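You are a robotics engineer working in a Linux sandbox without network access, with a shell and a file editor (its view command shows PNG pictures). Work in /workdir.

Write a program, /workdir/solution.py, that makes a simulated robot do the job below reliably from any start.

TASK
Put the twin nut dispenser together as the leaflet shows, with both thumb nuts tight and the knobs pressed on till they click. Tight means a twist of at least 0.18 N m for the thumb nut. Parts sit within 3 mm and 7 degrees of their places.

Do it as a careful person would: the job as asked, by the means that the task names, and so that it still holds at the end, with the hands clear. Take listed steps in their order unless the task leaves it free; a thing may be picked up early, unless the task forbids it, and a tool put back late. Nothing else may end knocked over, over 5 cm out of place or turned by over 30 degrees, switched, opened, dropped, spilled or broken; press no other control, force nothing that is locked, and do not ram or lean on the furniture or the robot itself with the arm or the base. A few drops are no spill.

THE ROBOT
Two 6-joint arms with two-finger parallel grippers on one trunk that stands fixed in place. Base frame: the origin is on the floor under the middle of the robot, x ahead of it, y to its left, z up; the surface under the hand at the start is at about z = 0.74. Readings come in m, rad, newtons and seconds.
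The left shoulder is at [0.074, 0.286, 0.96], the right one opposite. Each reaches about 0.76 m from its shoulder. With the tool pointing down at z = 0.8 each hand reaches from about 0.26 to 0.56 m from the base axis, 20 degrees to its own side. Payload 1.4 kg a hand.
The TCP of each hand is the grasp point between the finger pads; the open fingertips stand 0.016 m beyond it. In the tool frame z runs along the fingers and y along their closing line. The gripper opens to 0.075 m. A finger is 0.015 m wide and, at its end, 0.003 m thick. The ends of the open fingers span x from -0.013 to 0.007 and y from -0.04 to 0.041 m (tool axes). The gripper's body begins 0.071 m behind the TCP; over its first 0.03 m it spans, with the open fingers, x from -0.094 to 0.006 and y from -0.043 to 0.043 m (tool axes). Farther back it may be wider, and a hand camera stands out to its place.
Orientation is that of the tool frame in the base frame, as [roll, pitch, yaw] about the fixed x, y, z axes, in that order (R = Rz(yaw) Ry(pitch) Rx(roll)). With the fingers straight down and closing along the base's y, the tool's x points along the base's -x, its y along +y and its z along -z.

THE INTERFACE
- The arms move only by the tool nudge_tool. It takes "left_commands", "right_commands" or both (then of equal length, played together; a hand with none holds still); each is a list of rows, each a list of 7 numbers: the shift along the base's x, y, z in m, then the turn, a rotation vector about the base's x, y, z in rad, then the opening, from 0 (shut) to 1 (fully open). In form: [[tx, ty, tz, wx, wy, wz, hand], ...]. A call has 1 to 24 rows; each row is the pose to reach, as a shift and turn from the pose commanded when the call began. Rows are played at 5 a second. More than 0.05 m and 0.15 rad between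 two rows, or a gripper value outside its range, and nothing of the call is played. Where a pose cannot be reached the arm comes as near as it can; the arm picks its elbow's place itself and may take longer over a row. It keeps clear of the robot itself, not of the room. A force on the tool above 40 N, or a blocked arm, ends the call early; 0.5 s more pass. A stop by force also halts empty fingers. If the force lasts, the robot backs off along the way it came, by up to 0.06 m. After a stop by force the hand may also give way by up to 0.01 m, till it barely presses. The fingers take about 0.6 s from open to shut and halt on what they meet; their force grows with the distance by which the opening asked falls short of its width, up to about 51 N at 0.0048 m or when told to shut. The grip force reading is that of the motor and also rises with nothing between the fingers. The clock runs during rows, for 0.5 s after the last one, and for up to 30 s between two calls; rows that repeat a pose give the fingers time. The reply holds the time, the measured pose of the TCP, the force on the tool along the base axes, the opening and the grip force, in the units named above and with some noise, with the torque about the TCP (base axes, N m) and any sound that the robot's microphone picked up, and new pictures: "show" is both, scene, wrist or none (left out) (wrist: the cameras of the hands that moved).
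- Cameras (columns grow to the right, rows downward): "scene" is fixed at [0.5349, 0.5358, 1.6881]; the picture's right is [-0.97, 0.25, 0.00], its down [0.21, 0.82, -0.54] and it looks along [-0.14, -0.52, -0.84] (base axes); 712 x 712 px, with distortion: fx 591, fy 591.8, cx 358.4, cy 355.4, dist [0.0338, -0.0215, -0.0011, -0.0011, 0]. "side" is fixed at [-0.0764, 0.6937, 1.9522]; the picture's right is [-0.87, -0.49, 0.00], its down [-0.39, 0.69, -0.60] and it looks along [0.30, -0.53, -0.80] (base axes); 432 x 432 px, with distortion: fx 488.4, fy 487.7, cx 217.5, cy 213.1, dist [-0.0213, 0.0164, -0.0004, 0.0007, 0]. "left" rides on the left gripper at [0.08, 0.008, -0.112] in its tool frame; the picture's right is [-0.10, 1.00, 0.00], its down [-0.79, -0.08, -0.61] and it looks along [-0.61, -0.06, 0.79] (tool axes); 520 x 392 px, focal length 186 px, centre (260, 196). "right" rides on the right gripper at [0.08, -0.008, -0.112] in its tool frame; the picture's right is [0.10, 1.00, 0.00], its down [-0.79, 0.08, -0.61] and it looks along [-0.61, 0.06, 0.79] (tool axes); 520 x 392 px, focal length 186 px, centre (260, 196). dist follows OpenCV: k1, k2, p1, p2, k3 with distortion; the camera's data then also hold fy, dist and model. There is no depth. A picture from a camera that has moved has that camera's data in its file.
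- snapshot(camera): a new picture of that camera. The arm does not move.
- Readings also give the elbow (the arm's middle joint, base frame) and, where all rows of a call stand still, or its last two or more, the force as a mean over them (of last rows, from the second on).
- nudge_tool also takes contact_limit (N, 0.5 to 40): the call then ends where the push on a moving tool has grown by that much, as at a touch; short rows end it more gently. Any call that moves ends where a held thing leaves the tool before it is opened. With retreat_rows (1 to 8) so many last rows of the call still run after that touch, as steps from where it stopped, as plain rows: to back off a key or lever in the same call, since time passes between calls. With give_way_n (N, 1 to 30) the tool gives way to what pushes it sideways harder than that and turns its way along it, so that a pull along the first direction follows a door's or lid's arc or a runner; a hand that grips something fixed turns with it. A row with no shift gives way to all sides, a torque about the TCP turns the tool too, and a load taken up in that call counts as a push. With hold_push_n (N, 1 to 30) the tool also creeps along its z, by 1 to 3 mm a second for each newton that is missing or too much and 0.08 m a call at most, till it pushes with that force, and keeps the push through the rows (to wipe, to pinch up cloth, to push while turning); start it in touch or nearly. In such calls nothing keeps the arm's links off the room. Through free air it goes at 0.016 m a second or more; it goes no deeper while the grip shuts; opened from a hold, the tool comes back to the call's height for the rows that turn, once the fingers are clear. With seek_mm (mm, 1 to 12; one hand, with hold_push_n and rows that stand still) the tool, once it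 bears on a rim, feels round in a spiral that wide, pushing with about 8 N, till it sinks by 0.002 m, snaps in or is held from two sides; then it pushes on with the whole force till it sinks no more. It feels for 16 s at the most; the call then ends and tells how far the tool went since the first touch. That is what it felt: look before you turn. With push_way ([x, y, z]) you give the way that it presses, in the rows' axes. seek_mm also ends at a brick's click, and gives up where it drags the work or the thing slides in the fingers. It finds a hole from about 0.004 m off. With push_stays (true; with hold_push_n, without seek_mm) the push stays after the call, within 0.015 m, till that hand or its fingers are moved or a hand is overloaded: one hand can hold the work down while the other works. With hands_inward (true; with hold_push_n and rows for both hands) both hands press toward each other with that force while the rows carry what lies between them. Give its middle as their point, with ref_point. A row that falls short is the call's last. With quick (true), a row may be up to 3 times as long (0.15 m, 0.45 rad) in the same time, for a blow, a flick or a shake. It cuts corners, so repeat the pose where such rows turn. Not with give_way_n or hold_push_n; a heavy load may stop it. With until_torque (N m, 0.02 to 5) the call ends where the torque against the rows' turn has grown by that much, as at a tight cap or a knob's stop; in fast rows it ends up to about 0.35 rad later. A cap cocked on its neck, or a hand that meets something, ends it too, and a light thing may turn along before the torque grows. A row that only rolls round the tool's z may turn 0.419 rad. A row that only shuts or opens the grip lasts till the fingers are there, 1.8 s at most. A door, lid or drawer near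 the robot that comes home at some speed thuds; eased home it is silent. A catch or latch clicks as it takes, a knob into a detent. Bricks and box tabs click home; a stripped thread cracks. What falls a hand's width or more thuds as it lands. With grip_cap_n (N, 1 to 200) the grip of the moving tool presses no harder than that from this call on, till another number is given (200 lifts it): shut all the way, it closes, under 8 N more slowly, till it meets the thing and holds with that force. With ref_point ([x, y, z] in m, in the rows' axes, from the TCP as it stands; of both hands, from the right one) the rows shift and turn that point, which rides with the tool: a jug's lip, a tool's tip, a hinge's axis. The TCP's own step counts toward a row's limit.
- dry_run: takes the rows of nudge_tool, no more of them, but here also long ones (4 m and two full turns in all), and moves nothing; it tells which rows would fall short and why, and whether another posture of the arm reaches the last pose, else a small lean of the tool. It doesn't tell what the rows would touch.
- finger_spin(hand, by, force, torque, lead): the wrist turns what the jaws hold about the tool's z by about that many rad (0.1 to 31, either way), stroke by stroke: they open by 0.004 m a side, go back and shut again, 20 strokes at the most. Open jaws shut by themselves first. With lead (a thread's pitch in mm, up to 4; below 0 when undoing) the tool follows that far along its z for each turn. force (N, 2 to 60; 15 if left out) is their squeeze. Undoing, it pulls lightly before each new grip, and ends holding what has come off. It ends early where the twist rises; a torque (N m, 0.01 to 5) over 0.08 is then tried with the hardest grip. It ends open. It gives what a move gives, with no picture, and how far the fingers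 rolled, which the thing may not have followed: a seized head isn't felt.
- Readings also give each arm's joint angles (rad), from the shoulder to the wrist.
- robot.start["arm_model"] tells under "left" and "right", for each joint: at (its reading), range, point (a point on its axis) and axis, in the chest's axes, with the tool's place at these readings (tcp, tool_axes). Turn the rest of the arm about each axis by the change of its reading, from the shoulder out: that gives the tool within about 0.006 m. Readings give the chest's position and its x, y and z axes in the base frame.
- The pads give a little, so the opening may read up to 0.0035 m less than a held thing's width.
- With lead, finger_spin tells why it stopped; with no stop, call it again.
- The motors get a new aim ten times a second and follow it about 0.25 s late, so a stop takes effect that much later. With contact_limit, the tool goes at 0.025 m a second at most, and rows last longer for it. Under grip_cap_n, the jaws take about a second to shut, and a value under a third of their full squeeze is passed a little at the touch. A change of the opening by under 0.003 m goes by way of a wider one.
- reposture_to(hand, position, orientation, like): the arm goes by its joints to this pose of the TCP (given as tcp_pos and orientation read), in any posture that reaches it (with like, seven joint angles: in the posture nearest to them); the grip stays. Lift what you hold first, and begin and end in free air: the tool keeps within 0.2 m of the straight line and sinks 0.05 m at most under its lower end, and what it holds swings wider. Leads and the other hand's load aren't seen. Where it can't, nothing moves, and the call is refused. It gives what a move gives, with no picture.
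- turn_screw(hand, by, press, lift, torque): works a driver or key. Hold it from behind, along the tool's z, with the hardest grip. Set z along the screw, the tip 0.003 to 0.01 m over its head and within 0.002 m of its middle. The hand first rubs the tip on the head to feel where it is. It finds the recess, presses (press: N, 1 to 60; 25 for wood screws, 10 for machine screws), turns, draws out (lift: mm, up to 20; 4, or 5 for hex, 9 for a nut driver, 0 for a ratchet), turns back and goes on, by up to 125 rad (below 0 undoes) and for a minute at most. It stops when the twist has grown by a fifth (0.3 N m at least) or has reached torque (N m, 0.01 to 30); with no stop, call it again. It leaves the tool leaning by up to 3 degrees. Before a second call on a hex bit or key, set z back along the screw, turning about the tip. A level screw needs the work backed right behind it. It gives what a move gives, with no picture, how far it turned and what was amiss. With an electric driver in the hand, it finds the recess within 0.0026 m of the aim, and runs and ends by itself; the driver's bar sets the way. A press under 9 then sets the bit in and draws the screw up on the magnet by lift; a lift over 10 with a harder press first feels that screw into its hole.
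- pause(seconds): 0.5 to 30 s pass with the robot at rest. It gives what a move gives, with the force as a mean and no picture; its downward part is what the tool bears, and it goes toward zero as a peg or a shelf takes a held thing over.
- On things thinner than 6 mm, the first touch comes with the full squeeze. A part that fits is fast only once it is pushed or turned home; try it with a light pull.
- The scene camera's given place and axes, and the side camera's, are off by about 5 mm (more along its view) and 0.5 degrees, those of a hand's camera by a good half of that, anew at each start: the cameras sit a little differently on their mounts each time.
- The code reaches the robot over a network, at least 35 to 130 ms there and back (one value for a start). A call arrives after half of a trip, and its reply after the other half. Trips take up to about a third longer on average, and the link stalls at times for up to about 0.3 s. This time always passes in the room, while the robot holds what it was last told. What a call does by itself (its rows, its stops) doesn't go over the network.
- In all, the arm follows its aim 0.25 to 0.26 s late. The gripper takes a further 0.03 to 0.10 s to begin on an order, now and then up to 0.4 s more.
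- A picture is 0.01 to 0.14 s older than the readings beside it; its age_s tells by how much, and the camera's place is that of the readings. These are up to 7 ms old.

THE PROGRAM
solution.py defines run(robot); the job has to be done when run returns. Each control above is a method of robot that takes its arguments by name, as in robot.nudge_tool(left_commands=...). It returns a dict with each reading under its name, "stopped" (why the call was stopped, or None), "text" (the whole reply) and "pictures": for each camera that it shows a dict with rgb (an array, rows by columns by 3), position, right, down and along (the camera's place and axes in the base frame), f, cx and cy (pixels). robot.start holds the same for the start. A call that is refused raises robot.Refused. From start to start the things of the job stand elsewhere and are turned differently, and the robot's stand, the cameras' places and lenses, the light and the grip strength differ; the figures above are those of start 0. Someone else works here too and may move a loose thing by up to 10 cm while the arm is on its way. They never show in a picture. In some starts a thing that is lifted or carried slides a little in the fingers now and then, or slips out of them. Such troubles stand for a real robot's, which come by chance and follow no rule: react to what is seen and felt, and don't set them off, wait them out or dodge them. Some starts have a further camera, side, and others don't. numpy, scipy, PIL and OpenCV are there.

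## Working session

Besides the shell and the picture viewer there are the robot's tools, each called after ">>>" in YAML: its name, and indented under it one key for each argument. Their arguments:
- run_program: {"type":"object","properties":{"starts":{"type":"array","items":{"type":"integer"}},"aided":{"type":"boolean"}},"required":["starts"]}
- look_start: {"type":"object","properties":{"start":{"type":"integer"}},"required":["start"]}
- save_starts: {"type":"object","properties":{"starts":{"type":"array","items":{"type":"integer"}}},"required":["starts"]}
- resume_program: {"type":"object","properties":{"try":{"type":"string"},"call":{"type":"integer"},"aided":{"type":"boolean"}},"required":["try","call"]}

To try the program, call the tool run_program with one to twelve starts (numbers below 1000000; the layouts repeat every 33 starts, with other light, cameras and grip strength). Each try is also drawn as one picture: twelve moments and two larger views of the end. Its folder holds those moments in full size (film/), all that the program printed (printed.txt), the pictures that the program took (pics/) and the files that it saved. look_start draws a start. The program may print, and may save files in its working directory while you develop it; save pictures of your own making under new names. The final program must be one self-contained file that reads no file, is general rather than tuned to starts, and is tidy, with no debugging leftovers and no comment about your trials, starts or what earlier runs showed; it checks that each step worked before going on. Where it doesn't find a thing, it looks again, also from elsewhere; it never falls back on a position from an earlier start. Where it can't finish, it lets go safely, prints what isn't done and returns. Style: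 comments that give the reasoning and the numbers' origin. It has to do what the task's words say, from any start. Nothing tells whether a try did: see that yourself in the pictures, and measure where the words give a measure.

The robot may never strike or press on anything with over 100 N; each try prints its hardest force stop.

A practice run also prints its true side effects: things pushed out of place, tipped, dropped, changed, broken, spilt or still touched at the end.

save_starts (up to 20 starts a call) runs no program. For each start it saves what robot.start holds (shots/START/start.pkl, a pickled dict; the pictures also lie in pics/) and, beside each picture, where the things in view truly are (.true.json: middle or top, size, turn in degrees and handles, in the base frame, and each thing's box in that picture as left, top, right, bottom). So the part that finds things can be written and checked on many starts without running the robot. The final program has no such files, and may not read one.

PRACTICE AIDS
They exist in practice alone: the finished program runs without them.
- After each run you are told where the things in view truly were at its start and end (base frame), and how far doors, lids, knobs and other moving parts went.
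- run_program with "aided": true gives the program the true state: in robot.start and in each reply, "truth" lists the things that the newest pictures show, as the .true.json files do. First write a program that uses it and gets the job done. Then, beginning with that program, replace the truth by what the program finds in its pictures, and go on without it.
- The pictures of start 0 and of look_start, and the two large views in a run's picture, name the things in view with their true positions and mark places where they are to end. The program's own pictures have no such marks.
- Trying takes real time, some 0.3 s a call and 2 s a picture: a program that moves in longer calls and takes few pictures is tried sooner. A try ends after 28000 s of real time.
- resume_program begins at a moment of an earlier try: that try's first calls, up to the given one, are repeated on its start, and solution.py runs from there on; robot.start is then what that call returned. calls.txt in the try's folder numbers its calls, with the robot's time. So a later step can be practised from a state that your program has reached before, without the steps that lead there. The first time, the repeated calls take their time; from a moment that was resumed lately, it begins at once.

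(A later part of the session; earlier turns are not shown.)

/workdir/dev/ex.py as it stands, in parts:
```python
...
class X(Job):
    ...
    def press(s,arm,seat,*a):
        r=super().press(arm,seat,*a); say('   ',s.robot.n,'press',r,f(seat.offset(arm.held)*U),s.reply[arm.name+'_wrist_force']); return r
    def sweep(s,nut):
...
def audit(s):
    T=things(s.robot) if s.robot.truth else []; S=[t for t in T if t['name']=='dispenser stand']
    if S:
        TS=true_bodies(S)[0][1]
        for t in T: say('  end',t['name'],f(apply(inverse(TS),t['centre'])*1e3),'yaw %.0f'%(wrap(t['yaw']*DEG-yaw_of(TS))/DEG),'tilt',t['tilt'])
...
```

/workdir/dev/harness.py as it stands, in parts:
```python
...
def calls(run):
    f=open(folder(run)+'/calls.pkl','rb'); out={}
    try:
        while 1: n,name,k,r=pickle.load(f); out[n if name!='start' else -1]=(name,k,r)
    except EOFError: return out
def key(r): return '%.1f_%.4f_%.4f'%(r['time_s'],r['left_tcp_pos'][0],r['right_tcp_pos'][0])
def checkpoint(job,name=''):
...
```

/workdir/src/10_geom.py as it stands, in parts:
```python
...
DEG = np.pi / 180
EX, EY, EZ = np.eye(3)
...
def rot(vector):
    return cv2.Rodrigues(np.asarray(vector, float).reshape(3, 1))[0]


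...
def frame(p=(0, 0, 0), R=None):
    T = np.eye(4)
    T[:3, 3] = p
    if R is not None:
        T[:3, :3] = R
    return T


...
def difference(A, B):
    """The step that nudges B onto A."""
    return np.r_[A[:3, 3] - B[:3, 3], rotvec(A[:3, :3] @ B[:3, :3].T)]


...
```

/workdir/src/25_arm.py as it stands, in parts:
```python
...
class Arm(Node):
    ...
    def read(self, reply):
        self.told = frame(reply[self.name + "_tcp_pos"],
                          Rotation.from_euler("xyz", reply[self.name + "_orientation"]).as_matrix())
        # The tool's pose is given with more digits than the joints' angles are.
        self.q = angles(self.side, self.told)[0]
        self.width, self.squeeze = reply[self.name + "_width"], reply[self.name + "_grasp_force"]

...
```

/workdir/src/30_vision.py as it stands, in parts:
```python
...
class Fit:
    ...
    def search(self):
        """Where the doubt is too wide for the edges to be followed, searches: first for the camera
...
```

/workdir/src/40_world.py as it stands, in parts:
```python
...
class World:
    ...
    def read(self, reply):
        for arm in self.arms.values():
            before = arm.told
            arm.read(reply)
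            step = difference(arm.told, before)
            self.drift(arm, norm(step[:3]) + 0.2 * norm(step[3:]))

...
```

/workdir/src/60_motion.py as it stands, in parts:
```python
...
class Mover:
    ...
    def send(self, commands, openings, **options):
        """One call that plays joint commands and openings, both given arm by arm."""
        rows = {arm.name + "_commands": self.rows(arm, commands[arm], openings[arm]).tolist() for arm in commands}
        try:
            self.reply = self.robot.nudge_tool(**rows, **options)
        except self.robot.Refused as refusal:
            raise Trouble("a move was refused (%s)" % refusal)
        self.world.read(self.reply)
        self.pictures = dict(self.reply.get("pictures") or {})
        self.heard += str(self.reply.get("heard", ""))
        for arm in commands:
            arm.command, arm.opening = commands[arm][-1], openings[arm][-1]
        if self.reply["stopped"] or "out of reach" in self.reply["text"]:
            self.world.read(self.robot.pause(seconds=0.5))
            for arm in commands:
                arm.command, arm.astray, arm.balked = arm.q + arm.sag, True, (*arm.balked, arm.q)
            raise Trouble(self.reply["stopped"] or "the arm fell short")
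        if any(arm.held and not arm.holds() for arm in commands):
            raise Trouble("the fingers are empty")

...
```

```bash
cd /workdir; ls runs/045_start409 runs/045_start409/film | head -40; grep -h "end .*ticket" runs/04[134]_*/log.txt | awk '{gsub(/[\[\]]/,""); print $5,$6,$7,$9,$11}' | sort -k2 -n | awk '$3>-22 && $3<-15' | column -c 200 | head -30; grep -n -A12 "^STAND\|^def ticket\|^RED_TICKET\|^TICKETS" src/20_parts.py | head -60
```

```text
runs/045_start409:
calls.txt
film
film.png
pics
printed.txt
solution.py

runs/045_start409/film:
00_0s.png
01_55s.png
02_104s.png
03_198s.png
04_313s.png
05_455s.png
06_614s.png
07_727s.png
08_854s.png
09_1149s.png
10_1314s.png
11_1392s.png
60:def ticket_solids(colour):
61-    yield block(colour, -27.1, 27.1, -1.7, 1.7, 0, 42)
62-    yield block(YELLOW, 1.2, 23.7, -1.75, 0, 15.5, 37.2)
63-
64-
65-def leaflet_solids():
66-    """An A3 sheet that leans back by 30 degrees, and the foot that it stands on."""
67-    yield placed(block(WHITE, -210, 210, 0, 3, 0, 298), hinge(0, -30 * DEG, (0, 0, 2)))
68-    yield block(VAGUE, -210, 210, 10, 190, 0, 3)
69-    yield stack(VAGUE, [(300, 170, 3), (300, 10, 200)], 0, 125)
70-
71-
72-class Kind:
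--
87:STAND = Kind("stand", stand_solids(), [
88-    (-135, 135, -68, 45, 0, 16), (-78, 78, -63, 28, 16, 26), (107, 129, -36, 36, 16, 52), (-129, -107, -36, 36, 16, 52),
89-    (107, 129, -31, 31, 52, 88), (-129, -107, -31, 31, 52, 88), (115, 121, -3, 3, 88, 110), (-121, -115, -3, 3, 88, 110)])
90-PLATE = Kind("bridge plate", plate_solids(), period=180)
91-CUP = Kind("cup", [lathe(WHITE, [(22, 0), (22.4, 8), (27.25, 41.6), (24.7, 41.6), (20, 4)], n=32)], period=0)
92-NUT = Kind("thumb nut", [lathe(BLACK, [(12.8, 5.4), (12.8, 15.4), (3.2, 15.9), (3.2, 5.4)], tube=True),
93-                         lathe(WOOD, [(6.9, 0), (6.9, 5.4)], n=16)], period=0)
94-HOUSING = Kind("housing", housing_solids(), [
95-    (-15, 15, -15, 15, 0, 23), (-29, 29, -24, 24, 23, 40), (-29, -25, -24, 24, 40, 63), (25, 29, -24, 24, 40, 63),
96-    (-29, 29, -24, -20, 40, 63), (-29, 29, 20, 24, 40, 63)], 180)
97-WHEEL = Kind("paddle wheel", wheel_solids(), [(-20, 20, -19, 19, -18, 18), (-4, 4, -45, 27, -4, 4)], rest=17.8)
98-KNOB = Kind("knob", [lathe(ORANGE, [(15, 0), (15, 12.1), (13.3, 12.6), (13.3, 17.1), (12.6, 18)])], period=0)
99-HOPPER = Kind("hopper", hopper_solids(),
--
104:RED_TICKET = Kind("red ticket", ticket_solids(RED))
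105-GREEN_TICKET = Kind("green ticket", ticket_solids(GREEN))
106-RACK = Kind("ticket rack", [block(VAGUE, -77, 77, -18, -3, 0, 18), block(VAGUE, -77, 77, 3, 18, 0, 18)])
107-LEAFLET = Kind("leaflet", leaflet_solids(), [(-210, 210, 0.577 * z, 190, z, z + 26) for z in range(0, 260, 26)])
108:TICKETS, LIDS = (RED_TICKET, GREEN_TICKET), (RED_LID, GREEN_LID)
109-
110-
111-def lying(kind, tip, spin=0):
112-    """A part on the table with its middle over the origin, spun about its z and then tipped about x (degrees)."""
113-    T = hinge(0, tip * DEG) @ hinge(2, spin * DEG)
114-    return shifted(T, -apply(T, kind.middle) * (1, 1, 0) - apply(T, kind.mesh.points)[:, 2].min() * EZ)
115-
116-
117-# The other ways in which parts come to rest after a fall. The cup's and the nut's angles are those of their flanks;
118-# a lid leans on its handle and one long edge.
119-TOPPLED = {kind: [lying(kind, *turn) for turn in turns] for kind, turns in {
120-    CUP: [(83,), (180,)], NUT: [(42.5,), (90,), (180,)], KNOB: [(90,), (180,)], HOUSING: [(90,), (90, 90), (180,)],bash: column: command not found
```

View /workdir/runs/045_start409/film.png

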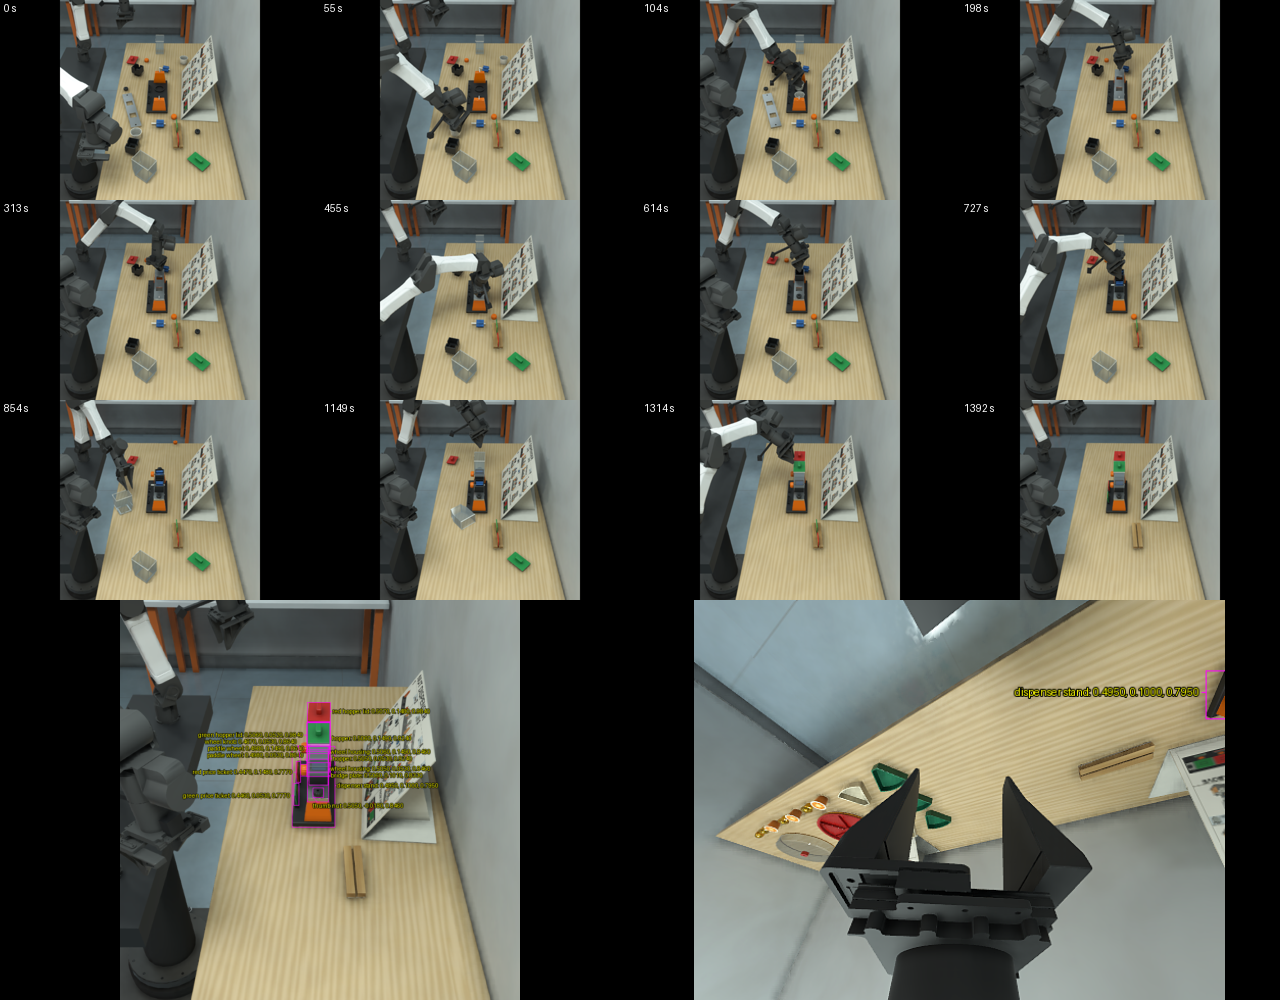

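```bash
cd /workdir; grep -h "end .*ticket" runs/0[34]?_*/log.txt | python3 -c "
import sys,re,numpy as np
R=[]
for l in sys.stdin:
    m=re.search(r'\[(\S+) (\S+) (\S+)\] yaw (\S+) tilt (\S+)',l); v=list(map(float,m.groups()))
    if abs(abs(v[0])-48)<8 and abs(v[1]+57)<8: R.append([abs(v[0])-48,v[1]+57,v[2],v[3],v[4]])
R=np.array(R); print(len(R)); np.set_printoptions(suppress=True,precision=1,linewidth=200)
print(np.percentile(R,[0,2,10,50,90,98,100],axis=0))
for t in sorted(set(R[:,4])): r=R[R[:,4]==t]; print('tilt',t,len(r),'y',np.percentile(r[:,1],[0,10,50,90,100]))
"; sed -n '/^def stand_solids/,/^def plate/p' src/20_parts.py; sed -n '/def line_up/,$p' src/70_hands.py | head -190
```

```text
105
[[-1.4 -3.6 37.  -1.   0. ]
 [-1.3 -3.  37.  -1.   0. ]
 [-0.9 -2.3 37.  -1.   0. ]
 [ 0.  -0.1 37.   0.   0. ]
 [ 0.9  0.8 37.   0.   9. ]
 [ 1.2  1.9 37.   1.   9. ]
 [ 1.4  2.9 37.   1.   9. ]]
tilt 0.0 75 y [-1.2 -0.7  0.1  0.7  1.4]
tilt 3.0 3 y [-1.  -0.9 -0.6  1.   1.4]
tilt 4.0 5 y [0.1 0.3 1.4 1.5 1.6]
tilt 5.0 4 y [-1.9 -1.8 -0.4  1.2  1.4]
tilt 6.0 1 y [-2.3 -2.3 -2.3 -2.3 -2.3]
tilt 7.0 1 y [-2.4 -2.4 -2.4 -2.4 -2.4]
tilt 9.0 16 y [-3.6 -3.2 -2.7  2.2  2.9]
def stand_solids():
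    yield stack(BLACK, [(269.5, 112, 3.5), (269.5, 112, DECK - 1.2), (267, 109.5, DECK)], 0, -11.6)
    for s in -1, 1:
        yield stack(ORANGE, [(22, 72, DECK), (22, 52, POST_TOP)], s * STUD)
        yield lathe(METAL, [(3, POST_TOP), (3, STUD_TOP - 1), (2, STUD_TOP)], s * STUD, n=16)
        yield lathe(BLACK, [(27.5, DECK), (27.5, 22.7), (23.4, 22.7), (23.4, DECK)], s * STATION, tube=True)
        yield stack(BLACK, [(61, 11, DECK), (61, 11, 26), (57, 7, 26), (57, 7, DECK)], s * STATION, -57, True)


def plate_solids():
    def line_up(self, arm, seat, stroke, aside):
        """Brings the held part to just before its seat, by eye, and gives the point that it is aimed at. One camera
        judges distance worst, so after a miss the part is brought aside (mm) along the line of sight."""
        kind = seat.kind
        x, y = HANDLING[kind][1:3]
        size = kind.radius / MM
        slack = spread((x, y, 1.8), np.array([min(1.5 / size, 0.035)] * 2 + [1.2 * y / size if kind.period else 0.3]) / DEG)
        sight = apply(inverse(seat.pose()), self.world.cameras[arm.name].pose()[:3, 3]) * (1, 1, 0)
        mouth = frame(seat.entry * EZ + aside * MM * sight / norm(sight))
        self.line(arm, self.aim(arm, seat, seat.entry + GAP + 2 * MM), speed=0.3, grip_cap_n=HANDLING[kind][0])
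        self.steer(arm, seat.pose() @ mouth, arm.held.local, 2 * slack, stroke, GAP, 2)
        for _ in range(3):
            self.watch(arm, 0.12, seat.parent)
            if self.steer(arm, seat.pose() @ mouth, arm.held.local, slack, stroke, GAP, 6) < 4 * MM:
                break
        return mouth[:2, 3]

    def rub(self, arm, seat, aim, depth, rounds, push=2.5):
        """Drags the held part round the aim in a widening spiral, with a light push (N), till it has sunk to this depth.
        After 6 rounds the spiral is 4 mm wide. A part with corners is also twisted to and fro."""
        J, stroke, t = arm.steering(arm.held.pose()), self.stroke(arm), np.arange(10 * rounds)[:, None]
        give = J / STIFFNESS
        turns = np.linalg.solve(give[:3] @ J[:3].T, give[:3])[:2]
        size, out, ahead = 0.15 + t / 70, np.c_[np.cos(0.8 * t), np.sin(0.8 * t)], np.c_[-np.sin(0.8 * t), np.cos(0.8 * t)]
        path = arm.q + (4 * MM * size * out + aim - seat.offset(arm.held)[:2]) @ turns
        # The commands lead by the joints' friction and the rim's. Joints that stand still are made ready to go down.
        ways = np.clip(2 * ahead @ turns - 0.6 * np.sign(stroke) * (abs(stroke) > 0.7), -1, 1)
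        lead, twist = ways * arm.band * (0.7 + 0.6 * size), 0.2 * np.sin(1.9 * t) * (seat.kind.period > 0)
        loads = 0.6 * push * size * ahead @ give[:2] - push * give[2] + twist * give[5]
        for commands in np.split(path + arm.sag + lead + loads, rounds):
            if seat.offset(arm.held)[2] > depth:
                self.play(arm, commands)
        return seat.offset(arm.held)[2] <= depth

    def enter(self, arm, seat, stroke, aim):
        """Lets the part into the mouth of its seat, and feels for it if the part comes down on the rim."""
        if norm(seat.offset(arm.held)[:2] - aim) > 6 * MM:
            return False
        self.follow(arm, [arm.q + stroke * (seat.entry - seat.offset(arm.held)[2] - 6 * MM)], 0.12, free=False)
        depth = max(seat.entry - 3.5 * MM, seat.offset(arm.held)[2] - 3 * MM)
        return self.rub(arm, seat, aim, depth, HANDLING[seat.kind][3])

    def sink(self, arm, seat):
        """Takes a part that has entered to the bottom of its seat."""
        for shake in False, True:
            if shake:
                self.rub(arm, seat, (0, 0), MM, 2, 3.5)
            self.line(arm, self.aim(arm, seat, -3 * MM), speed=0.25, free=False, show="wrist")
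            quality = self.watch(arm, 0.3, seat.parent)
            offset = seat.offset(arm.held)
            if offset[2] < 3 * MM:
                break
        # What is this far in and upright will drop the rest of the way.
        return (-4 * MM < offset[2] < max(3 * MM, seat.entry - 0.014) and norm(offset[:2]) < 4.5 * MM
                and seat.tilt(arm.held) < 12 * DEG and quality > 0.35)

    def press(self, arm, seat, aim):
        """Slides a knob along its shaft and presses till it clicks; from about 9 N on the stand would tip.
        The wheel has 3 mm of play behind it, so a knob that stops far short of that has met the shaft's end."""
        home = self.aim(arm, seat, -3 * MM)
        self.line(arm, home, speed=0.15, free=False)
        if not self.rub(arm, seat, aim, 2 * MM, HANDLING[KNOB][3]):
            return False
        # The knob only takes when it is square to the shaft, so it is rocked (degrees) as the push (N) grows.
        for push, *rock in (1.5, 0, 0), (3, 0, 0), (3, 3, 0), (3, -3, 0), (3, 0, 3), (3, 0, -3), (5, 0, 0):
            if "snap" in self.heard:
                break
            # The shaft is 26 mm over the plate and its end 69 mm before the housing's back edge, so a level push
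            # would tip the housing. It has to slope down by more than that ratio.
            J, up = arm.steering(arm.held.pose())[:3], seat.pose()[2, :3]
            arm.load = -push * (EZ + 0.5 * up) @ J / STIFFNESS
            goal = home @ arm.held.local @ turned(np.r_[rock, 0] * DEG) @ inverse(arm.held.local)
            self.line(arm, goal if np.isfinite(strain(*arm.solve(goal))) else home, speed=0.15, free=False)
        arm.load = np.zeros(6)
        return "snap" in self.heard

    def insert(self, arm, seat):
        body, arm.target, self.heard = arm.held, seat, ""
        self.travel(arm, self.aim(arm, seat, seat.entry + HOVER), show="wrist")
        self.watch(arm, 0.25, seat.parent)
        for aside in 0, 1.5, -1.5, 0, 3, -3:
            if not self.world.stand.trust:
                raise Trouble("the stand has been moved")
            if self.awry(arm, seat):
                raise Trouble("the %s has swung round in the fingers" % seat.kind.name)
            stroke = self.stroke(arm)
            aim = self.line_up(arm, seat, stroke, aside)
            if self.enter(arm, seat, stroke, aim):
                if self.press(arm, seat, aim) if seat.kind is KNOB else self.sink(arm, seat):
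                    break
            out = seat.entry + 0.012 - seat.offset(body)[2]
            self.line(arm, shifted(arm.pose(), out * seat.pose()[:3, 2]), speed=0.3, show="wrist")
            self.world.stir(seat.parent, 0.2)
            self.watch(arm, 0.6, seat.parent)
        else:
            raise Trouble("the %s does not go in" % seat.kind.name)
        self.leave(arm, seat)

    def leave(self, arm, seat):
        """Lets go of a part at its seat, and sees that it sits there."""
        body, loose, fell = arm.held, (2, 8, 2) if seat.kind is WHEEL else 2, not arm.holds() or "thud" in self.heard
        self.let_go(arm, arm.grip.ajar)
        body.parent, body.local = seat.parent, seat.local
        self.world.belief.forget(body, spread(1.5, loose))
        self.withdraw(arm, show="both")
        quality = self.look(arm.name, body).get(body, 1)
        best, least = max(quality, self.look("scene").get(body, 0)), 0.7 if fell else 0.5
        if best < least:
            self.park(arm)
            best = max(best, self.look("scene", body).get(body, 0), self.look(arm.name, body).get(body, 0))
        offset = seat.offset(body)
        if best < least:
            self.world.mislay(body)
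            raise Trouble("the %s is not in its seat" % body.kind.name)
        askew = offset[2] > 3.5 * MM or norm(offset[:2]) > 4.5 * MM or seat.tilt(body) > 7 * DEG
        if askew and quality > 0.6 and seat.kind is not KNOB:
            raise Trouble("the %s sits askew" % body.kind.name)
        self.world.settle(body, seat)

    def sweep(self, nut):
        """The arm, grip and stretch of yaws that turn a nut the farthest in one stroke, clockwise from above."""
        best, yaws = (0.5,), -np.arange(48) * 15 * DEG
        for arm in self.world.arms.values():
            room = Room(self.world, arm, [nut], other_arm=False)
            for grip in GRIPS[NUT]:
                poses = nut.pose() @ hinge(2, yaws) @ grip.T
                costs = np.tile(posture_cost(room, poses[:24], [0 * EZ, 0.035 * EZ], grip.opening), 2)
                onward = (costs[1:] < 2.5) & (abs(np.diff(arm.solve(poses)[0], axis=0)).max(1) < 0.5)
                for first in np.flatnonzero(costs[:24] < 2.5):
                    steps = np.argmin(np.r_[onward[first:first + 14], False])
                    worth = steps - grip.tilt / 12 - costs[first:first + steps + 1].mean()
                    if steps > 1 and worth + 9 > best[0]:
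                        best = worth + 9, arm, grip, yaws[first], steps * 15 * DEG
        if len(best) == 1:
            raise Trouble("no room to turn the thumb nut")
        return best[1:]

    def swing(self, arm, nut, grip, start, end, speed, rise=0.0):
        """Commands that take the tool round a nut from one yaw to another, in an arch that rises so high,
        or bearing down by so much."""
        turns = hinge(2, np.linspace(start, end, 15))
        turns[1:-1 if rise > 0 else None, 2, 3] = rise
        path = self.paced(arm, arm.solve(nut.pose() @ turns @ grip.T)[0], speed)
        return self.led(arm, [*path, path[-1]])

    def tighten(self, nut, bottom):
        """Screws a nut down its 6 turns of 1 mm, till the twist is 0.25 N m more than the joints' friction shows.
        The pads slip on its knurl at 0.2 to 0.6 N m, which is too little to turn the stand or strip the thread.

        Slipping pads soon roll off the nut, so the last turns go bit by bit, and the twist is read after each."""
        arm, grip, first, span = self.sweep(nut)
        self.world.belief.attach(nut, nut.parent, nut.pose() @ hinge(2, first))
        self.approach(arm, nut, grip)
        left, twists, slips = bottom.offset(nut)[2] / MM, [], 0
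        # In an arm that is stretched out, fast joints read as a large force.
        pace = 2.7 - 1.3 * ramp(grip.tilt, 12, 42)
        while True:
            # After a slip, the pads press harder and stop at another place of the knurl.
            self.shut(arm, nut, grip, 3 * min(slips, 3))
            near, width = slips or left - span / (2 * np.pi) < 0.5, arm.width
            yaws = np.linspace((20, 28, 13)[slips % 3] * DEG, span, int(span / (45 * DEG)) + 1) if near else [span]
            for start, end in zip([0, *yaws], yaws):
                # Till it has caught its thread, an arm that trails its command could lift the nut off the stud.
                bear = -8 * MM * (len(twists) < 2)
                self.play(arm, self.swing(arm, nut, grip, -start, -end, min(pace, 1.6 if near else 2.1), bear), quick=True)
                left -= (end - start) / (2 * np.pi)
                twists.append(self.reply[arm.name + "_moment"][2])
                if twists[-1] > 0.19 or arm.width < width - 1.8 * MM:
                    slips += 1
                    break
            nut.local[2, 3] = bottom.local[2, 3] + max(left, 0) * MM
            tight = twists[-1] > 0.25 + np.clip(np.median(twists), 0.06, 0.11)
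            if tight or left < -2.5 or slips > 15:
                break
            self.play(arm, [arm.command, *self.swing(arm, nut, grip, -end, 0, pace, 4 * MM)], grip.opening, quick=True)
            self.steer(arm, nut.pose() @ grip.T, np.eye(4), spread((2.5, 3, 2.2), 4), tries=2)
        self.let_go(arm, grip.opening)
        self.world.stir(self.world.stand, 0.15)
        self.world.belief.loosen(nut, spread((0, 0, 2), 0))
        self.withdraw(arm, show="both")
        self.look(arm.name, self.world.stand)
        return tight

    def grasp_for(self, poses):
        """The arm and grip that can follow the stand through the most of these poses, and through how many."""
        stand, best = self.world.stand, (-np.inf, None, None, 0)
        for arm in self.world.arms.values():
            room = Room(self.world, arm, [b for b in self.world.bodies if b.root() is stand], other_arm=False)
            for grip in GRIPS[STAND]:
                costs = posture_cost(room, poses @ grip.T, [0 * EZ, 0.045 * EZ], grip.opening)
```

```bash
cd /workdir/dev; cat > t_tk.py <<'E'
import glob,re
rows=[]
for f in sorted(glob.glob('/workdir/runs/0[34]?_*/log.txt')):
    L=open(f).read().split('\n')
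    for col in 'red','green':
        e=[l for l in L if l.startswith('  end %s price'%col)]
        if not e: continue
        m=re.search(r'\[(\S+) (\S+) (\S+)\] yaw (\S+) tilt (\S+)',e[0]); v=list(map(float,m.groups()))
        if not(abs(abs(v[0])-48)<8 and abs(v[1]+57)<8): continue
        P=[i for i,l in enumerate(L) if l.startswith('  pick %s ticket'%col)]
        if not P: continue
        i=P[-1]; j=next((k for k in range(i+1,len(L)) if L[k].startswith('==') or L[k].startswith('DONE')),len(L))
        B=L[i:j]; g=re.search(r'(left|right) tilt (\S+) w (\S+)',L[i]).groups()
        lv=[k for k,l in enumerate(B) if l.strip()=='leave']
        if not lv: continue
        pre=[l for l in B[:lv[-1]] if ' look ' in l][-1]; post=[l for l in B[lv[-1]:] if ' look ' in l][0]
        o=lambda l:(re.search(r'off \[(.*?)\]',l)[1].split(), (re.search(r'tilt (\d+)',l) or [0,'?'])[1], re.search(r'ticket (\S+)',l)[1])
        a,b=o(pre),o(post)
        rows.append((v[4],f.split('/')[-2].replace('start',''),col[0],g[0][0],g[1],g[2],'pre y %s z %s rx %s t %s'%(a[0][1],a[0][2],a[0][3],a[1]),'post y %s rx %s t %s q %s'%(b[0][1],b[0][3],b[1],b[2]),'end %.1f'%(v[1]+57),post.split()[0]))
for r in sorted(rows,reverse=True)[:48]: print(*r)
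from collections import Counter
print(Counter((r[5],r[0]>=7) for r in rows))
E
python3 t_tk.py
```

```text
9.0 044_342 g r 48 54.0 pre y -2.3 z -0.2 rx -1.6 t 3 post y -0.6 rx 0.1 t 9 q 0.93 end -1.7 605
9.0 044_336 g r 48 54.0 pre y 1.2 z -0.3 rx -1.5 t 1 post y -0.4 rx 0.5 t 9 q 0.98 end -2.6 509
9.0 044_335 r r 48 54.0 pre y -2.2 z 0.7 rx -0.1 t 1 post y -0.1 rx 0.2 t 9 q 0.85 end -3.0 418
9.0 044_322 g r 48 54.0 pre y -0.0 z 0.2 rx -1.3 t 1 post y 0.0 rx 5.1 t 9 q 1.00 end -2.3 543
9.0 043_300 g r 48 54.0 pre y -0.4 z -0.2 rx -1.3 t 1 post y -0.6 rx 0.6 t 9 q 0.94 end -2.7 439
9.0 041_276 g r 48 54.0 pre y -0.2 z -0.0 rx -2.4 t 0 post y -0.1 rx 0.3 t 9 q 0.93 end -2.7 596
9.0 039_212 g r 42 54.0 pre y -0.1 z -0.8 rx -1.3 t 1 post y -0.5 rx 1.9 t 9 q 0.93 end -3.6 478
9.0 039_211 r r 48 54.0 pre y -0.3 z -0.3 rx -1.5 t 1 post y 0.2 rx 0.4 t 9 q 0.97 end -3.4 484
9.0 039_208 r r 42 54.0 pre y -1.1 z -0.1 rx -1.2 t 0 post y -0.2 rx 1.3 t 9 q 0.94 end -1.8 421
9.0 039_206 r r 48 54.0 pre y 2.3 z 0.3 rx -1.3 t 5 post y -0.1 rx -1.0 t 5 q 0.93 end 2.6 513
9.0 039_206 g r 42 54.0 pre y -1.1 z -0.5 rx -0.8 t 3 post y -0.5 rx 1.0 t 9 q 0.97 end -2.9 533
9.0 037_177 r r 42 54.0 pre y -0.4 z -0.4 rx 0.3 t 2 post y -0.1 rx 1.2 t 9 q 0.96 end -2.7 516
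9.0 037_170 r r 42 54.0 pre y -1.4 z -0.5 rx -2.3 t 0 post y -0.4 rx 0.9 t 9 q 0.97 end -3.0 433
9.0 033_159 r r 42 54.0 pre y -0.1 z -0.4 rx -0.9 t 0 post y -0.1 rx -4.2 t 9 q 1.00 end 2.9 417
9.0 033_143 r r 42 54.0 pre y -0.7 z -0.3 rx -0.9 t 0 post y -0.5 rx 0.3 t 9 q 0.93 end -2.1 864
9.0 031_20 r l 42 54.0 pre y 2.1 z -1.2 rx -5.6 t 9 post y -0.2 rx -5.3 t 9 q 0.93 end 1.9 553
7.0 033_143 g r 42 54.0 pre y -0.9 z -0.3 rx -1.4 t 0 post y -0.5 rx 1.3 t 7 q 0.90 end -2.4 882
6.0 039_215 g r 42 54.0 pre y -1.3 z -0.6 rx -1.6 t 1 post y -0.5 rx 0.3 t 6 q 0.91 end -2.3 499
5.0 044_337 r r 48 54.0 pre y 1.4 z -0.0 rx -3.1 t 5 post y 0.2 rx -2.6 t 5 q 1.00 end 1.4 402
5.0 044_322 r r 48 54.0 pre y 0.4 z -0.0 rx 0.2 t 2 post y 0.2 rx 3.1 t 5 q 1.00 end -1.9 563
5.0 043_301 g r 48 54.0 pre y -0.1 z -0.6 rx -2.1 t 2 post y 0.3 rx -1.6 t 5 q 0.92 end 0.8 541
5.0 033_157 g r 42 54.0 pre y -1.4 z 0.0 rx -1.9 t 1 post y -0.5 rx 3.5 t 5 q 1.00 end -1.5 445
4.0 043_307 g r 48 54.0 pre y -0.2 z -0.4 rx -1.3 t 0 post y 0.0 rx -1.6 t 4 q 0.94 end 1.6 472
4.0 043_301 r l 54 54.0 pre y 1.5 z -0.1 rx -0.7 t 3 post y -0.9 rx -4.1 t 4 q 0.98 end 1.4 520
4.0 041_253 g r 48 54.0 pre y 0.2 z 0.1 rx -0.7 t 0 post y 0.2 rx -0.7 t 4 q 0.95 end 0.7 470
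4.0 039_207 g r 42 54.0 pre y -0.9 z -0.8 rx -2.1 t 1 post y 0.2 rx -1.4 t 4 q 0.89 end 0.1 439
4.0 033_148 g r 42 54.0 pre y -2.5 z 0.4 rx -3.0 t 3 post y 0.4 rx -1.7 t 4 q 0.94 end 1.4 642
3.0 044_339 g r 48 54.0 pre y -0.4 z 0.2 rx -2.1 t 1 post y -0.8 rx 1.8 t 3 q 0.99 end -1.0 421
3.0 037_172 r r 42 54.0 pre y 1.2 z -0.4 rx -2.0 t 3 post y -0.2 rx 1.6 t 3 q 1.00 end -0.6 556
3.0 037_172 g r 60 54.0 pre y 0.4 z 0.4 rx -1.4 t 3 post y 0.1 rx -2.8 t 3 q 0.99 end 1.4 521
0.0 044_349 r l 60 54.0 pre y 2.5 z 0.3 rx -0.1 t 2 post y -0.8 rx -1.7 t 0 q 0.99 end -0.2 474
0.0 044_349 g l 48 54.0 pre y -0.1 z -0.2 rx -1.8 t 0 post y -0.3 rx -0.6 t 0 q 0.93 end 0.3 492
0.0 044_348 r r 48 54.0 pre y -1.9 z -0.3 rx -3.3 t 0 post y -0.3 rx -0.4 t 0 q 1.00 end -0.1 481
0.0 044_348 g r 48 54.0 pre y -0.6 z -0.5 rx -1.4 t 0 post y -0.2 rx -0.2 t 0 q 0.99 end 1.2 466
0.0 044_342 r r 48 54.0 pre y -1.3 z -0.5 rx -1.4 t 1 post y -0.4 rx -1.8 t 0 q 0.84 end 0.3 584
0.0 044_339 r r 48 54.0 pre y -2.1 z 0.2 rx -1.9 t 1 post y 0.1 rx -0.8 t 0 q 0.86 end 1.4 405
0.0 044_337 g r 60 54.0 pre y -0.0 z 0.4 rx -0.3 t 1 post y 0.1 rx -0.4 t 0 q 0.98 end 0.4 384
0.0 044_336 r l 48 54.0 pre y 0.9 z -1.2 rx 0.3 t 1 post y 0.1 rx -1.0 t 0 q 0.95 end -0.6 492
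0.0 044_335 g r 48 54.0 pre y -1.0 z 0.2 rx -1.5 t 0 post y 0.1 rx -0.8 t 0 q 0.95 end 0.7 435
0.0 044_332 r r 48 54.0 pre y -1.1 z 0.6 rx -1.8 t 1 post y 0.3 rx -0.8 t 0 q 0.99 end 0.5 450
0.0 044_332 g r 48 54.0 pre y -0.0 z 0.3 rx -1.6 t 0 post y 0.4 rx -0.7 t 0 q 0.94 end -0.8 469
0.0 044_330 r r 48 54.0 pre y -0.6 z 0.2 rx -1.8 t 0 post y 0.4 rx -0.5 t 0 q 0.96 end -0.6 397
0.0 044_330 g r 48 54.0 pre y -0.8 z 0.1 rx -1.4 t 2 post y 0.2 rx -0.3 t 0 q 0.98 end 0.4 419
0.0 044_260 r l 48 54.0 pre y -0.7 z -0.0 rx -1.5 t 0 post y 0.1 rx -1.1 t 0 q 0.94 end 0.8 404
0.0 044_260 g l 48 54.0 pre y -0.2 z -0.1 rx -1.5 t 1 post y 0.0 rx -0.7 t 0 q 0.94 end -0.2 420
0.0 043_322 r l -30 54.0 pre y 0.1 z 0.3 rx -1.0 t 2 post y -0.0 rx -1.0 t 0 q 0.97 end -0.1 641
0.0 043_310 r r 48 54.0 pre y -1.0 z 0.3 rx -1.7 t 1 post y 0.6 rx -0.8 t 0 q 0.96 end -0.4 399
0.0 043_310 g r 48 54.0 pre y -0.4 z 0.0 rx -1.9 t 0 post y 0.3 rx -0.6 t 0 q 0.95 end 0.2 419
Counter({('54.0', False): 88, ('54.0', True): 17})
```

```bash
cd /workdir/dev; cat > t_tk2.py <<'E'
from harness import *
import re
np.set_printoptions(suppress=True,precision=1,linewidth=220)
out=[]
for f in sorted(glob.glob('/workdir/runs/04[134]_*/log.txt'))+sorted(glob.glob('/workdir/runs/039_*/log.txt')):
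    L=open(f).read().split('\n'); run=f.split('/')[-2].replace('start',''); C=None
    for col in 'red','green':
        e=[l for l in L if l.startswith('  end %s price'%col)]
        if not e: continue
        m=re.search(r'\[(\S+) (\S+) (\S+)\] yaw (\S+) tilt (\S+)',e[0]); v=list(map(float,m.groups()))
        if not(abs(abs(v[0])-48)<8 and abs(v[1]+57)<8): continue
        P=[i for i,l in enumerate(L) if l.startswith('  pick %s ticket'%col)]
        if not P: continue
        i=P[-1]; j=next((k for k in range(i+1,len(L)) if L[k].startswith('==') or L[k].startswith('DONE')),len(L))
        B=L[i:j]; g=re.search(r'(left|right) tilt (\S+) w (\S+)',L[i]).groups(); lv=[k for k,l in enumerate(B) if l.strip()=='leave']
        if not lv: continue
        n=int([l for l in B[:lv[-1]] if ' look ' in l][-1].split()[0]); C=C or calls(run); a=g[0]
        st=[t for t in (lambda t:t['things'] if isinstance(t,dict) else t)(C[max(k for k in C if C[k][2].get('truth'))][2]['truth']) if t['name']=='dispenser stand'][0]
        R=rot(st['yaw']*DEG*EZ)
        def T(k): r=C[k][2]; return frame(r[a+'_tcp_pos'],Rotation.from_euler('xyz',r[a+'_orientation']).as_matrix())
        d1=difference(T(n+1),T(n)); d2=difference(T(n+2),T(n+1)); c=np.array(C[n+1][1][a+'_commands'])
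        out.append((v[4],run,col[0],g[1],'y%.1f'%(v[1]+57),'go',R.T@d1[:3]*1e3,(R.T@d1[3:]/DEG)[:1],'cmd',R.T@c[-1,:3]*1e3,'out',(R.T@d2[:3]*1e3).round(),'F',(R.T@C[n][2][a+'_wrist_force']).round(),'w %.1f %.1f'%(C[n][2][a+'_width']*1e3,C[n+1][2][a+'_width']*1e3)))
out.sort(key=lambda r:-r[0])
for r in out[:42]: print(*r)
E
python3 t_tk2.py
```

```text
9.0 041_276 g 48 y-2.7 go [-0.5  0.3  1.1] [0.2] cmd [-4.3  5.  18.9] out [ -0. -44.   3.] F [-0. -1.  4.] w 53.6 65.8
9.0 043_300 g 48 y-2.7 go [0.2 0.1 0.7] [0.1] cmd [-1.3  6.5 14.2] out [  0. -44.   5.] F [-1. -1.  4.] w 53.4 66.4
9.0 044_322 g 48 y-2.3 go [0.  0.5 1. ] [0.1] cmd [-3.   6.2 13.4] out [  0. -15.  45.] F [ 1. -2.  5.] w 53.5 66.5
9.0 044_335 r 48 y-3.0 go [-0.4  0.3  1.3] [0.1] cmd [-5.7  0.9 17. ] out [  1. -47.  -1.] F [ 1. -1.  4.] w 53.6 65.4
9.0 044_336 g 48 y-2.6 go [ 0.6 -0.2 -0.5] [-0.] cmd [-4.4  5.4 19.8] out [ -0. -45.  -3.] F [-1.  1.  5.] w 53.6 65.5
9.0 044_342 g 48 y-1.7 go [-0.6  0.9  1.2] [0.2] cmd [-3.7  4.6 20. ] out [  0. -44.   4.] F [ 1. -3.  4.] w 53.6 65.5
9.0 039_206 r 48 y2.6 go [-1.4 -0.3  0.2] [0.1] cmd [-3.7  4.   6. ] out [  0. -43.  -0.] F [-2. -0.  1.] w 53.9 65.8
9.0 039_206 g 42 y-2.9 go [0.4 0.5 0.6] [0.1] cmd [ 0.9  7.  21.1] out [ -0. -42.   4.] F [ 1. -2.  4.] w 53.7 65.6
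9.0 039_208 r 42 y-1.8 go [0.2 0.7 1.2] [0.1] cmd [-5.7  3.7 15.9] out [  0. -46.  -0.] F [ 1. -2.  6.] w 53.3 66.2
9.0 039_211 r 48 y-3.4 go [0.5 0.4 1.2] [0.2] cmd [-3.1  4.3 20.7] out [ -0. -47.  -3.] F [-2.  0.  4.] w 53.6 65.7
9.0 039_212 g 42 y-3.6 go [0.3 0.5 1. ] [0.1] cmd [ 0.1  6.  13.1] out [ -3. -44.   2.] F [ 1. -3.  6.] w 53.6 65.5
6.0 039_215 g 42 y-2.3 go [0.  0.6 0.7] [0.1] cmd [-3.8  5.2 18.7] out [ -1. -44.   2.] F [ 0. -1.  4.] w 53.5 66.5
5.0 043_301 g 48 y0.8 go [0.6 2.5 0.5] [0.3] cmd [-3.1  6.2 18.9] out [  3. -45.  -3.] F [-2.  1.  5.] w 54.0 65.8
5.0 044_322 r 48 y-1.9 go [-0.6 -0.3  1. ] [0.1] cmd [-3.   5.4 15.1] out [ 3.  0. 45.] F [ 0. -2.  4.] w 53.5 66.5
5.0 044_337 r 48 y1.4 go [-0.2  0.4 -0.1] [0.3] cmd [-0.4  8.   7.9] out [ -1. -17.  45.] F [-1. -1.  4.] w 53.8 65.8
4.0 041_253 g 48 y0.7 go [-0.2  0.3  1.3] [0.1] cmd [-6.2  5.2 16.8] out [ -3. -42.   5.] F [-0. -2.  3.] w 53.5 65.5
4.0 043_301 r 54 y1.4 go [0.6 0.5 1.2] [0.1] cmd [-1.3  6.2 12.6] out [-0.  1. 46.] F [-0. -2.  4.] w 53.6 65.7
4.0 043_307 g 48 y1.6 go [-0.9 -0.2  1.1] [0.2] cmd [-3.5  5.2 13.9] out [ -1. -45.   2.] F [-1. -1.  3.] w 53.5 65.6
4.0 039_207 g 42 y0.1 go [-0.8 -0.1  1.4] [0.1] cmd [-4.1  4.5 15.5] out [ -2. -44.   2.] F [ 1. -2.  4.] w 53.6 66.5
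3.0 044_339 g 48 y-1.0 go [-0.6 -0.3  0.9] [-0.] cmd [ 4.9 -3.4  6.3] out [ -1. -18.  42.] F [ 4. -6.  4.] w 53.2 66.3
0.0 041_249 r 48 y-0.1 go [0.7 0.8 0.7] [0.1] cmd [-3.3  5.2 12.7] out [  1. -17.  42.] F [ 0. -1.  4.] w 53.3 66.3
0.0 041_249 g 48 y-0.1 go [-0.1  0.5  0.6] [0.1] cmd [-2.3  5.6 12.1] out [  1. -43.   4.] F [ 1. -1.  4.] w 53.3 66.3
0.0 041_251 r 60 y0.7 go [-0.3 -0.3 -0.5] [-0.] cmd [ 1.  -2.2 -7.9] out [ 0.  0. 45.] F [-6.  0. -0.] w 53.7 65.6
0.0 041_251 g 48 y0.0 go [0.2 1.2 0.8] [0.1] cmd [-4.   1.3 15.5] out [ 1. -0. 46.] F [ 1. -1.  3.] w 53.7 65.6
0.0 041_252 r 54 y0.2 go [0.1 0.4 0.7] [0.1] cmd [-6.1  4.9 16.3] out [ -3. -43.   4.] F [ 1. -2.  3.] w 53.6 65.6
0.0 041_252 g 48 y0.6 go [-1.2  0.   0.8] [0.1] cmd [-2.5  5.8 14.9] out [ -3. -44.   7.] F [ 0. -2.  5.] w 53.6 65.6
0.0 041_253 r 48 y-0.1 go [0.4 0.7 0.8] [-0.] cmd [ 0.9 -4.2  8.3] out [ -1. -43.   2.] F [ 3. -4.  2.] w 53.5 65.5
0.0 041_264 r 48 y0.4 go [0.2 0.6 0.7] [0.1] cmd [-5.4  4.2 14.9] out [ -2. -45.   0.] F [-1. -0.  3.] w 53.8 65.8
0.0 041_264 g 48 y-0.6 go [-0.1  0.3  0.8] [0.2] cmd [-3.4  4.7 14.4] out [ -1. -43.   4.] F [ 0. -3.  4.] w 53.4 66.4
0.0 041_270 r 48 y0.4 go [-0.1  0.4  0.9] [0.1] cmd [ 1.2  6.4 13.9] out [ -1. -44.   2.] F [ 0. -0.  4.] w 53.6 65.5
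0.0 041_270 g 48 y0.4 go [0.4 0.4 0.7] [0.] cmd [-5.6  3.7 20. ] out [ -1. -46.  -4.] F [1. 0. 2.] w 53.6 65.5
0.0 041_271 r 48 y0.4 go [-0.8  0.4 -0.2] [0.1] cmd [-3.5  7.2  8.7] out [-1.  5. 51.] F [ 0. -2.  6.] w 53.6 65.6
0.0 041_271 g 54 y0.4 go [0.2 0.2 0.1] [0.1] cmd [1.7 5.3 9.1] out [ 1.  3. 50.] F [ 2. -2.  5.] w 53.6 65.6
0.0 041_275 r 48 y-0.1 go [-0.3  0.2  1. ] [0.1] cmd [-4.6  2.1 18.6] out [  2. -47.  -5.] F [-1. -1.  4.] w 53.6 65.6
0.0 041_275 g 48 y-0.4 go [-0.4  0.6  0.9] [0.1] cmd [-4.3  1.8 15. ] out [ -2. -45.   2.] F [-0. -1.  2.] w 53.6 65.6
0.0 041_276 r 48 y-0.7 go [-0.1  0.4  1.2] [0.2] cmd [-1.2  5.7 21.3] out [ -2. -45.   1.] F [ 0. -0.  4.] w 53.6 65.8
0.0 043_300 r 48 y-0.1 go [1.  0.6 0.7] [0.1] cmd [-3.2  4.5 14.9] out [ -1. -44.   3.] F [-0. -1.  3.] w 53.6 65.6
0.0 043_307 r 48 y0.2 go [-0.2  0.8  1.1] [0.1] cmd [-4.9  3.7 14.6] out [  1. -46.  -0.] F [ 1. -1.  4.] w 53.2 66.2
0.0 043_310 r 48 y-0.4 go [0.2 0.7 1. ] [0.1] cmd [-1.5 -0.  15.5] out [ -2. -46.  -2.] F [ 3. -2.  3.] w 53.6 66.5
0.0 043_310 g 48 y0.2 go [0.1 0.4 0.8] [0.1] cmd [-1.1  2.4 14.2] out [  0. -47.  -0.] F [ 1. -1.  2.] w 53.6 65.5
0.0 043_322 r -30 y-0.1 go [-0.1  0.3  0.4] [0.1] cmd [ 0.2 -0.3  7.3] out [-3. -1. 43.] F [-1. -3.  5.] w 53.3 66.5
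0.0 044_260 r 48 y0.8 go [0.8 0.5 0.6] [0.1] cmd [-0.7 -0.   7.4] out [  0. -43.   5.] F [ 0. -3.  6.] w 53.5 65.3
```

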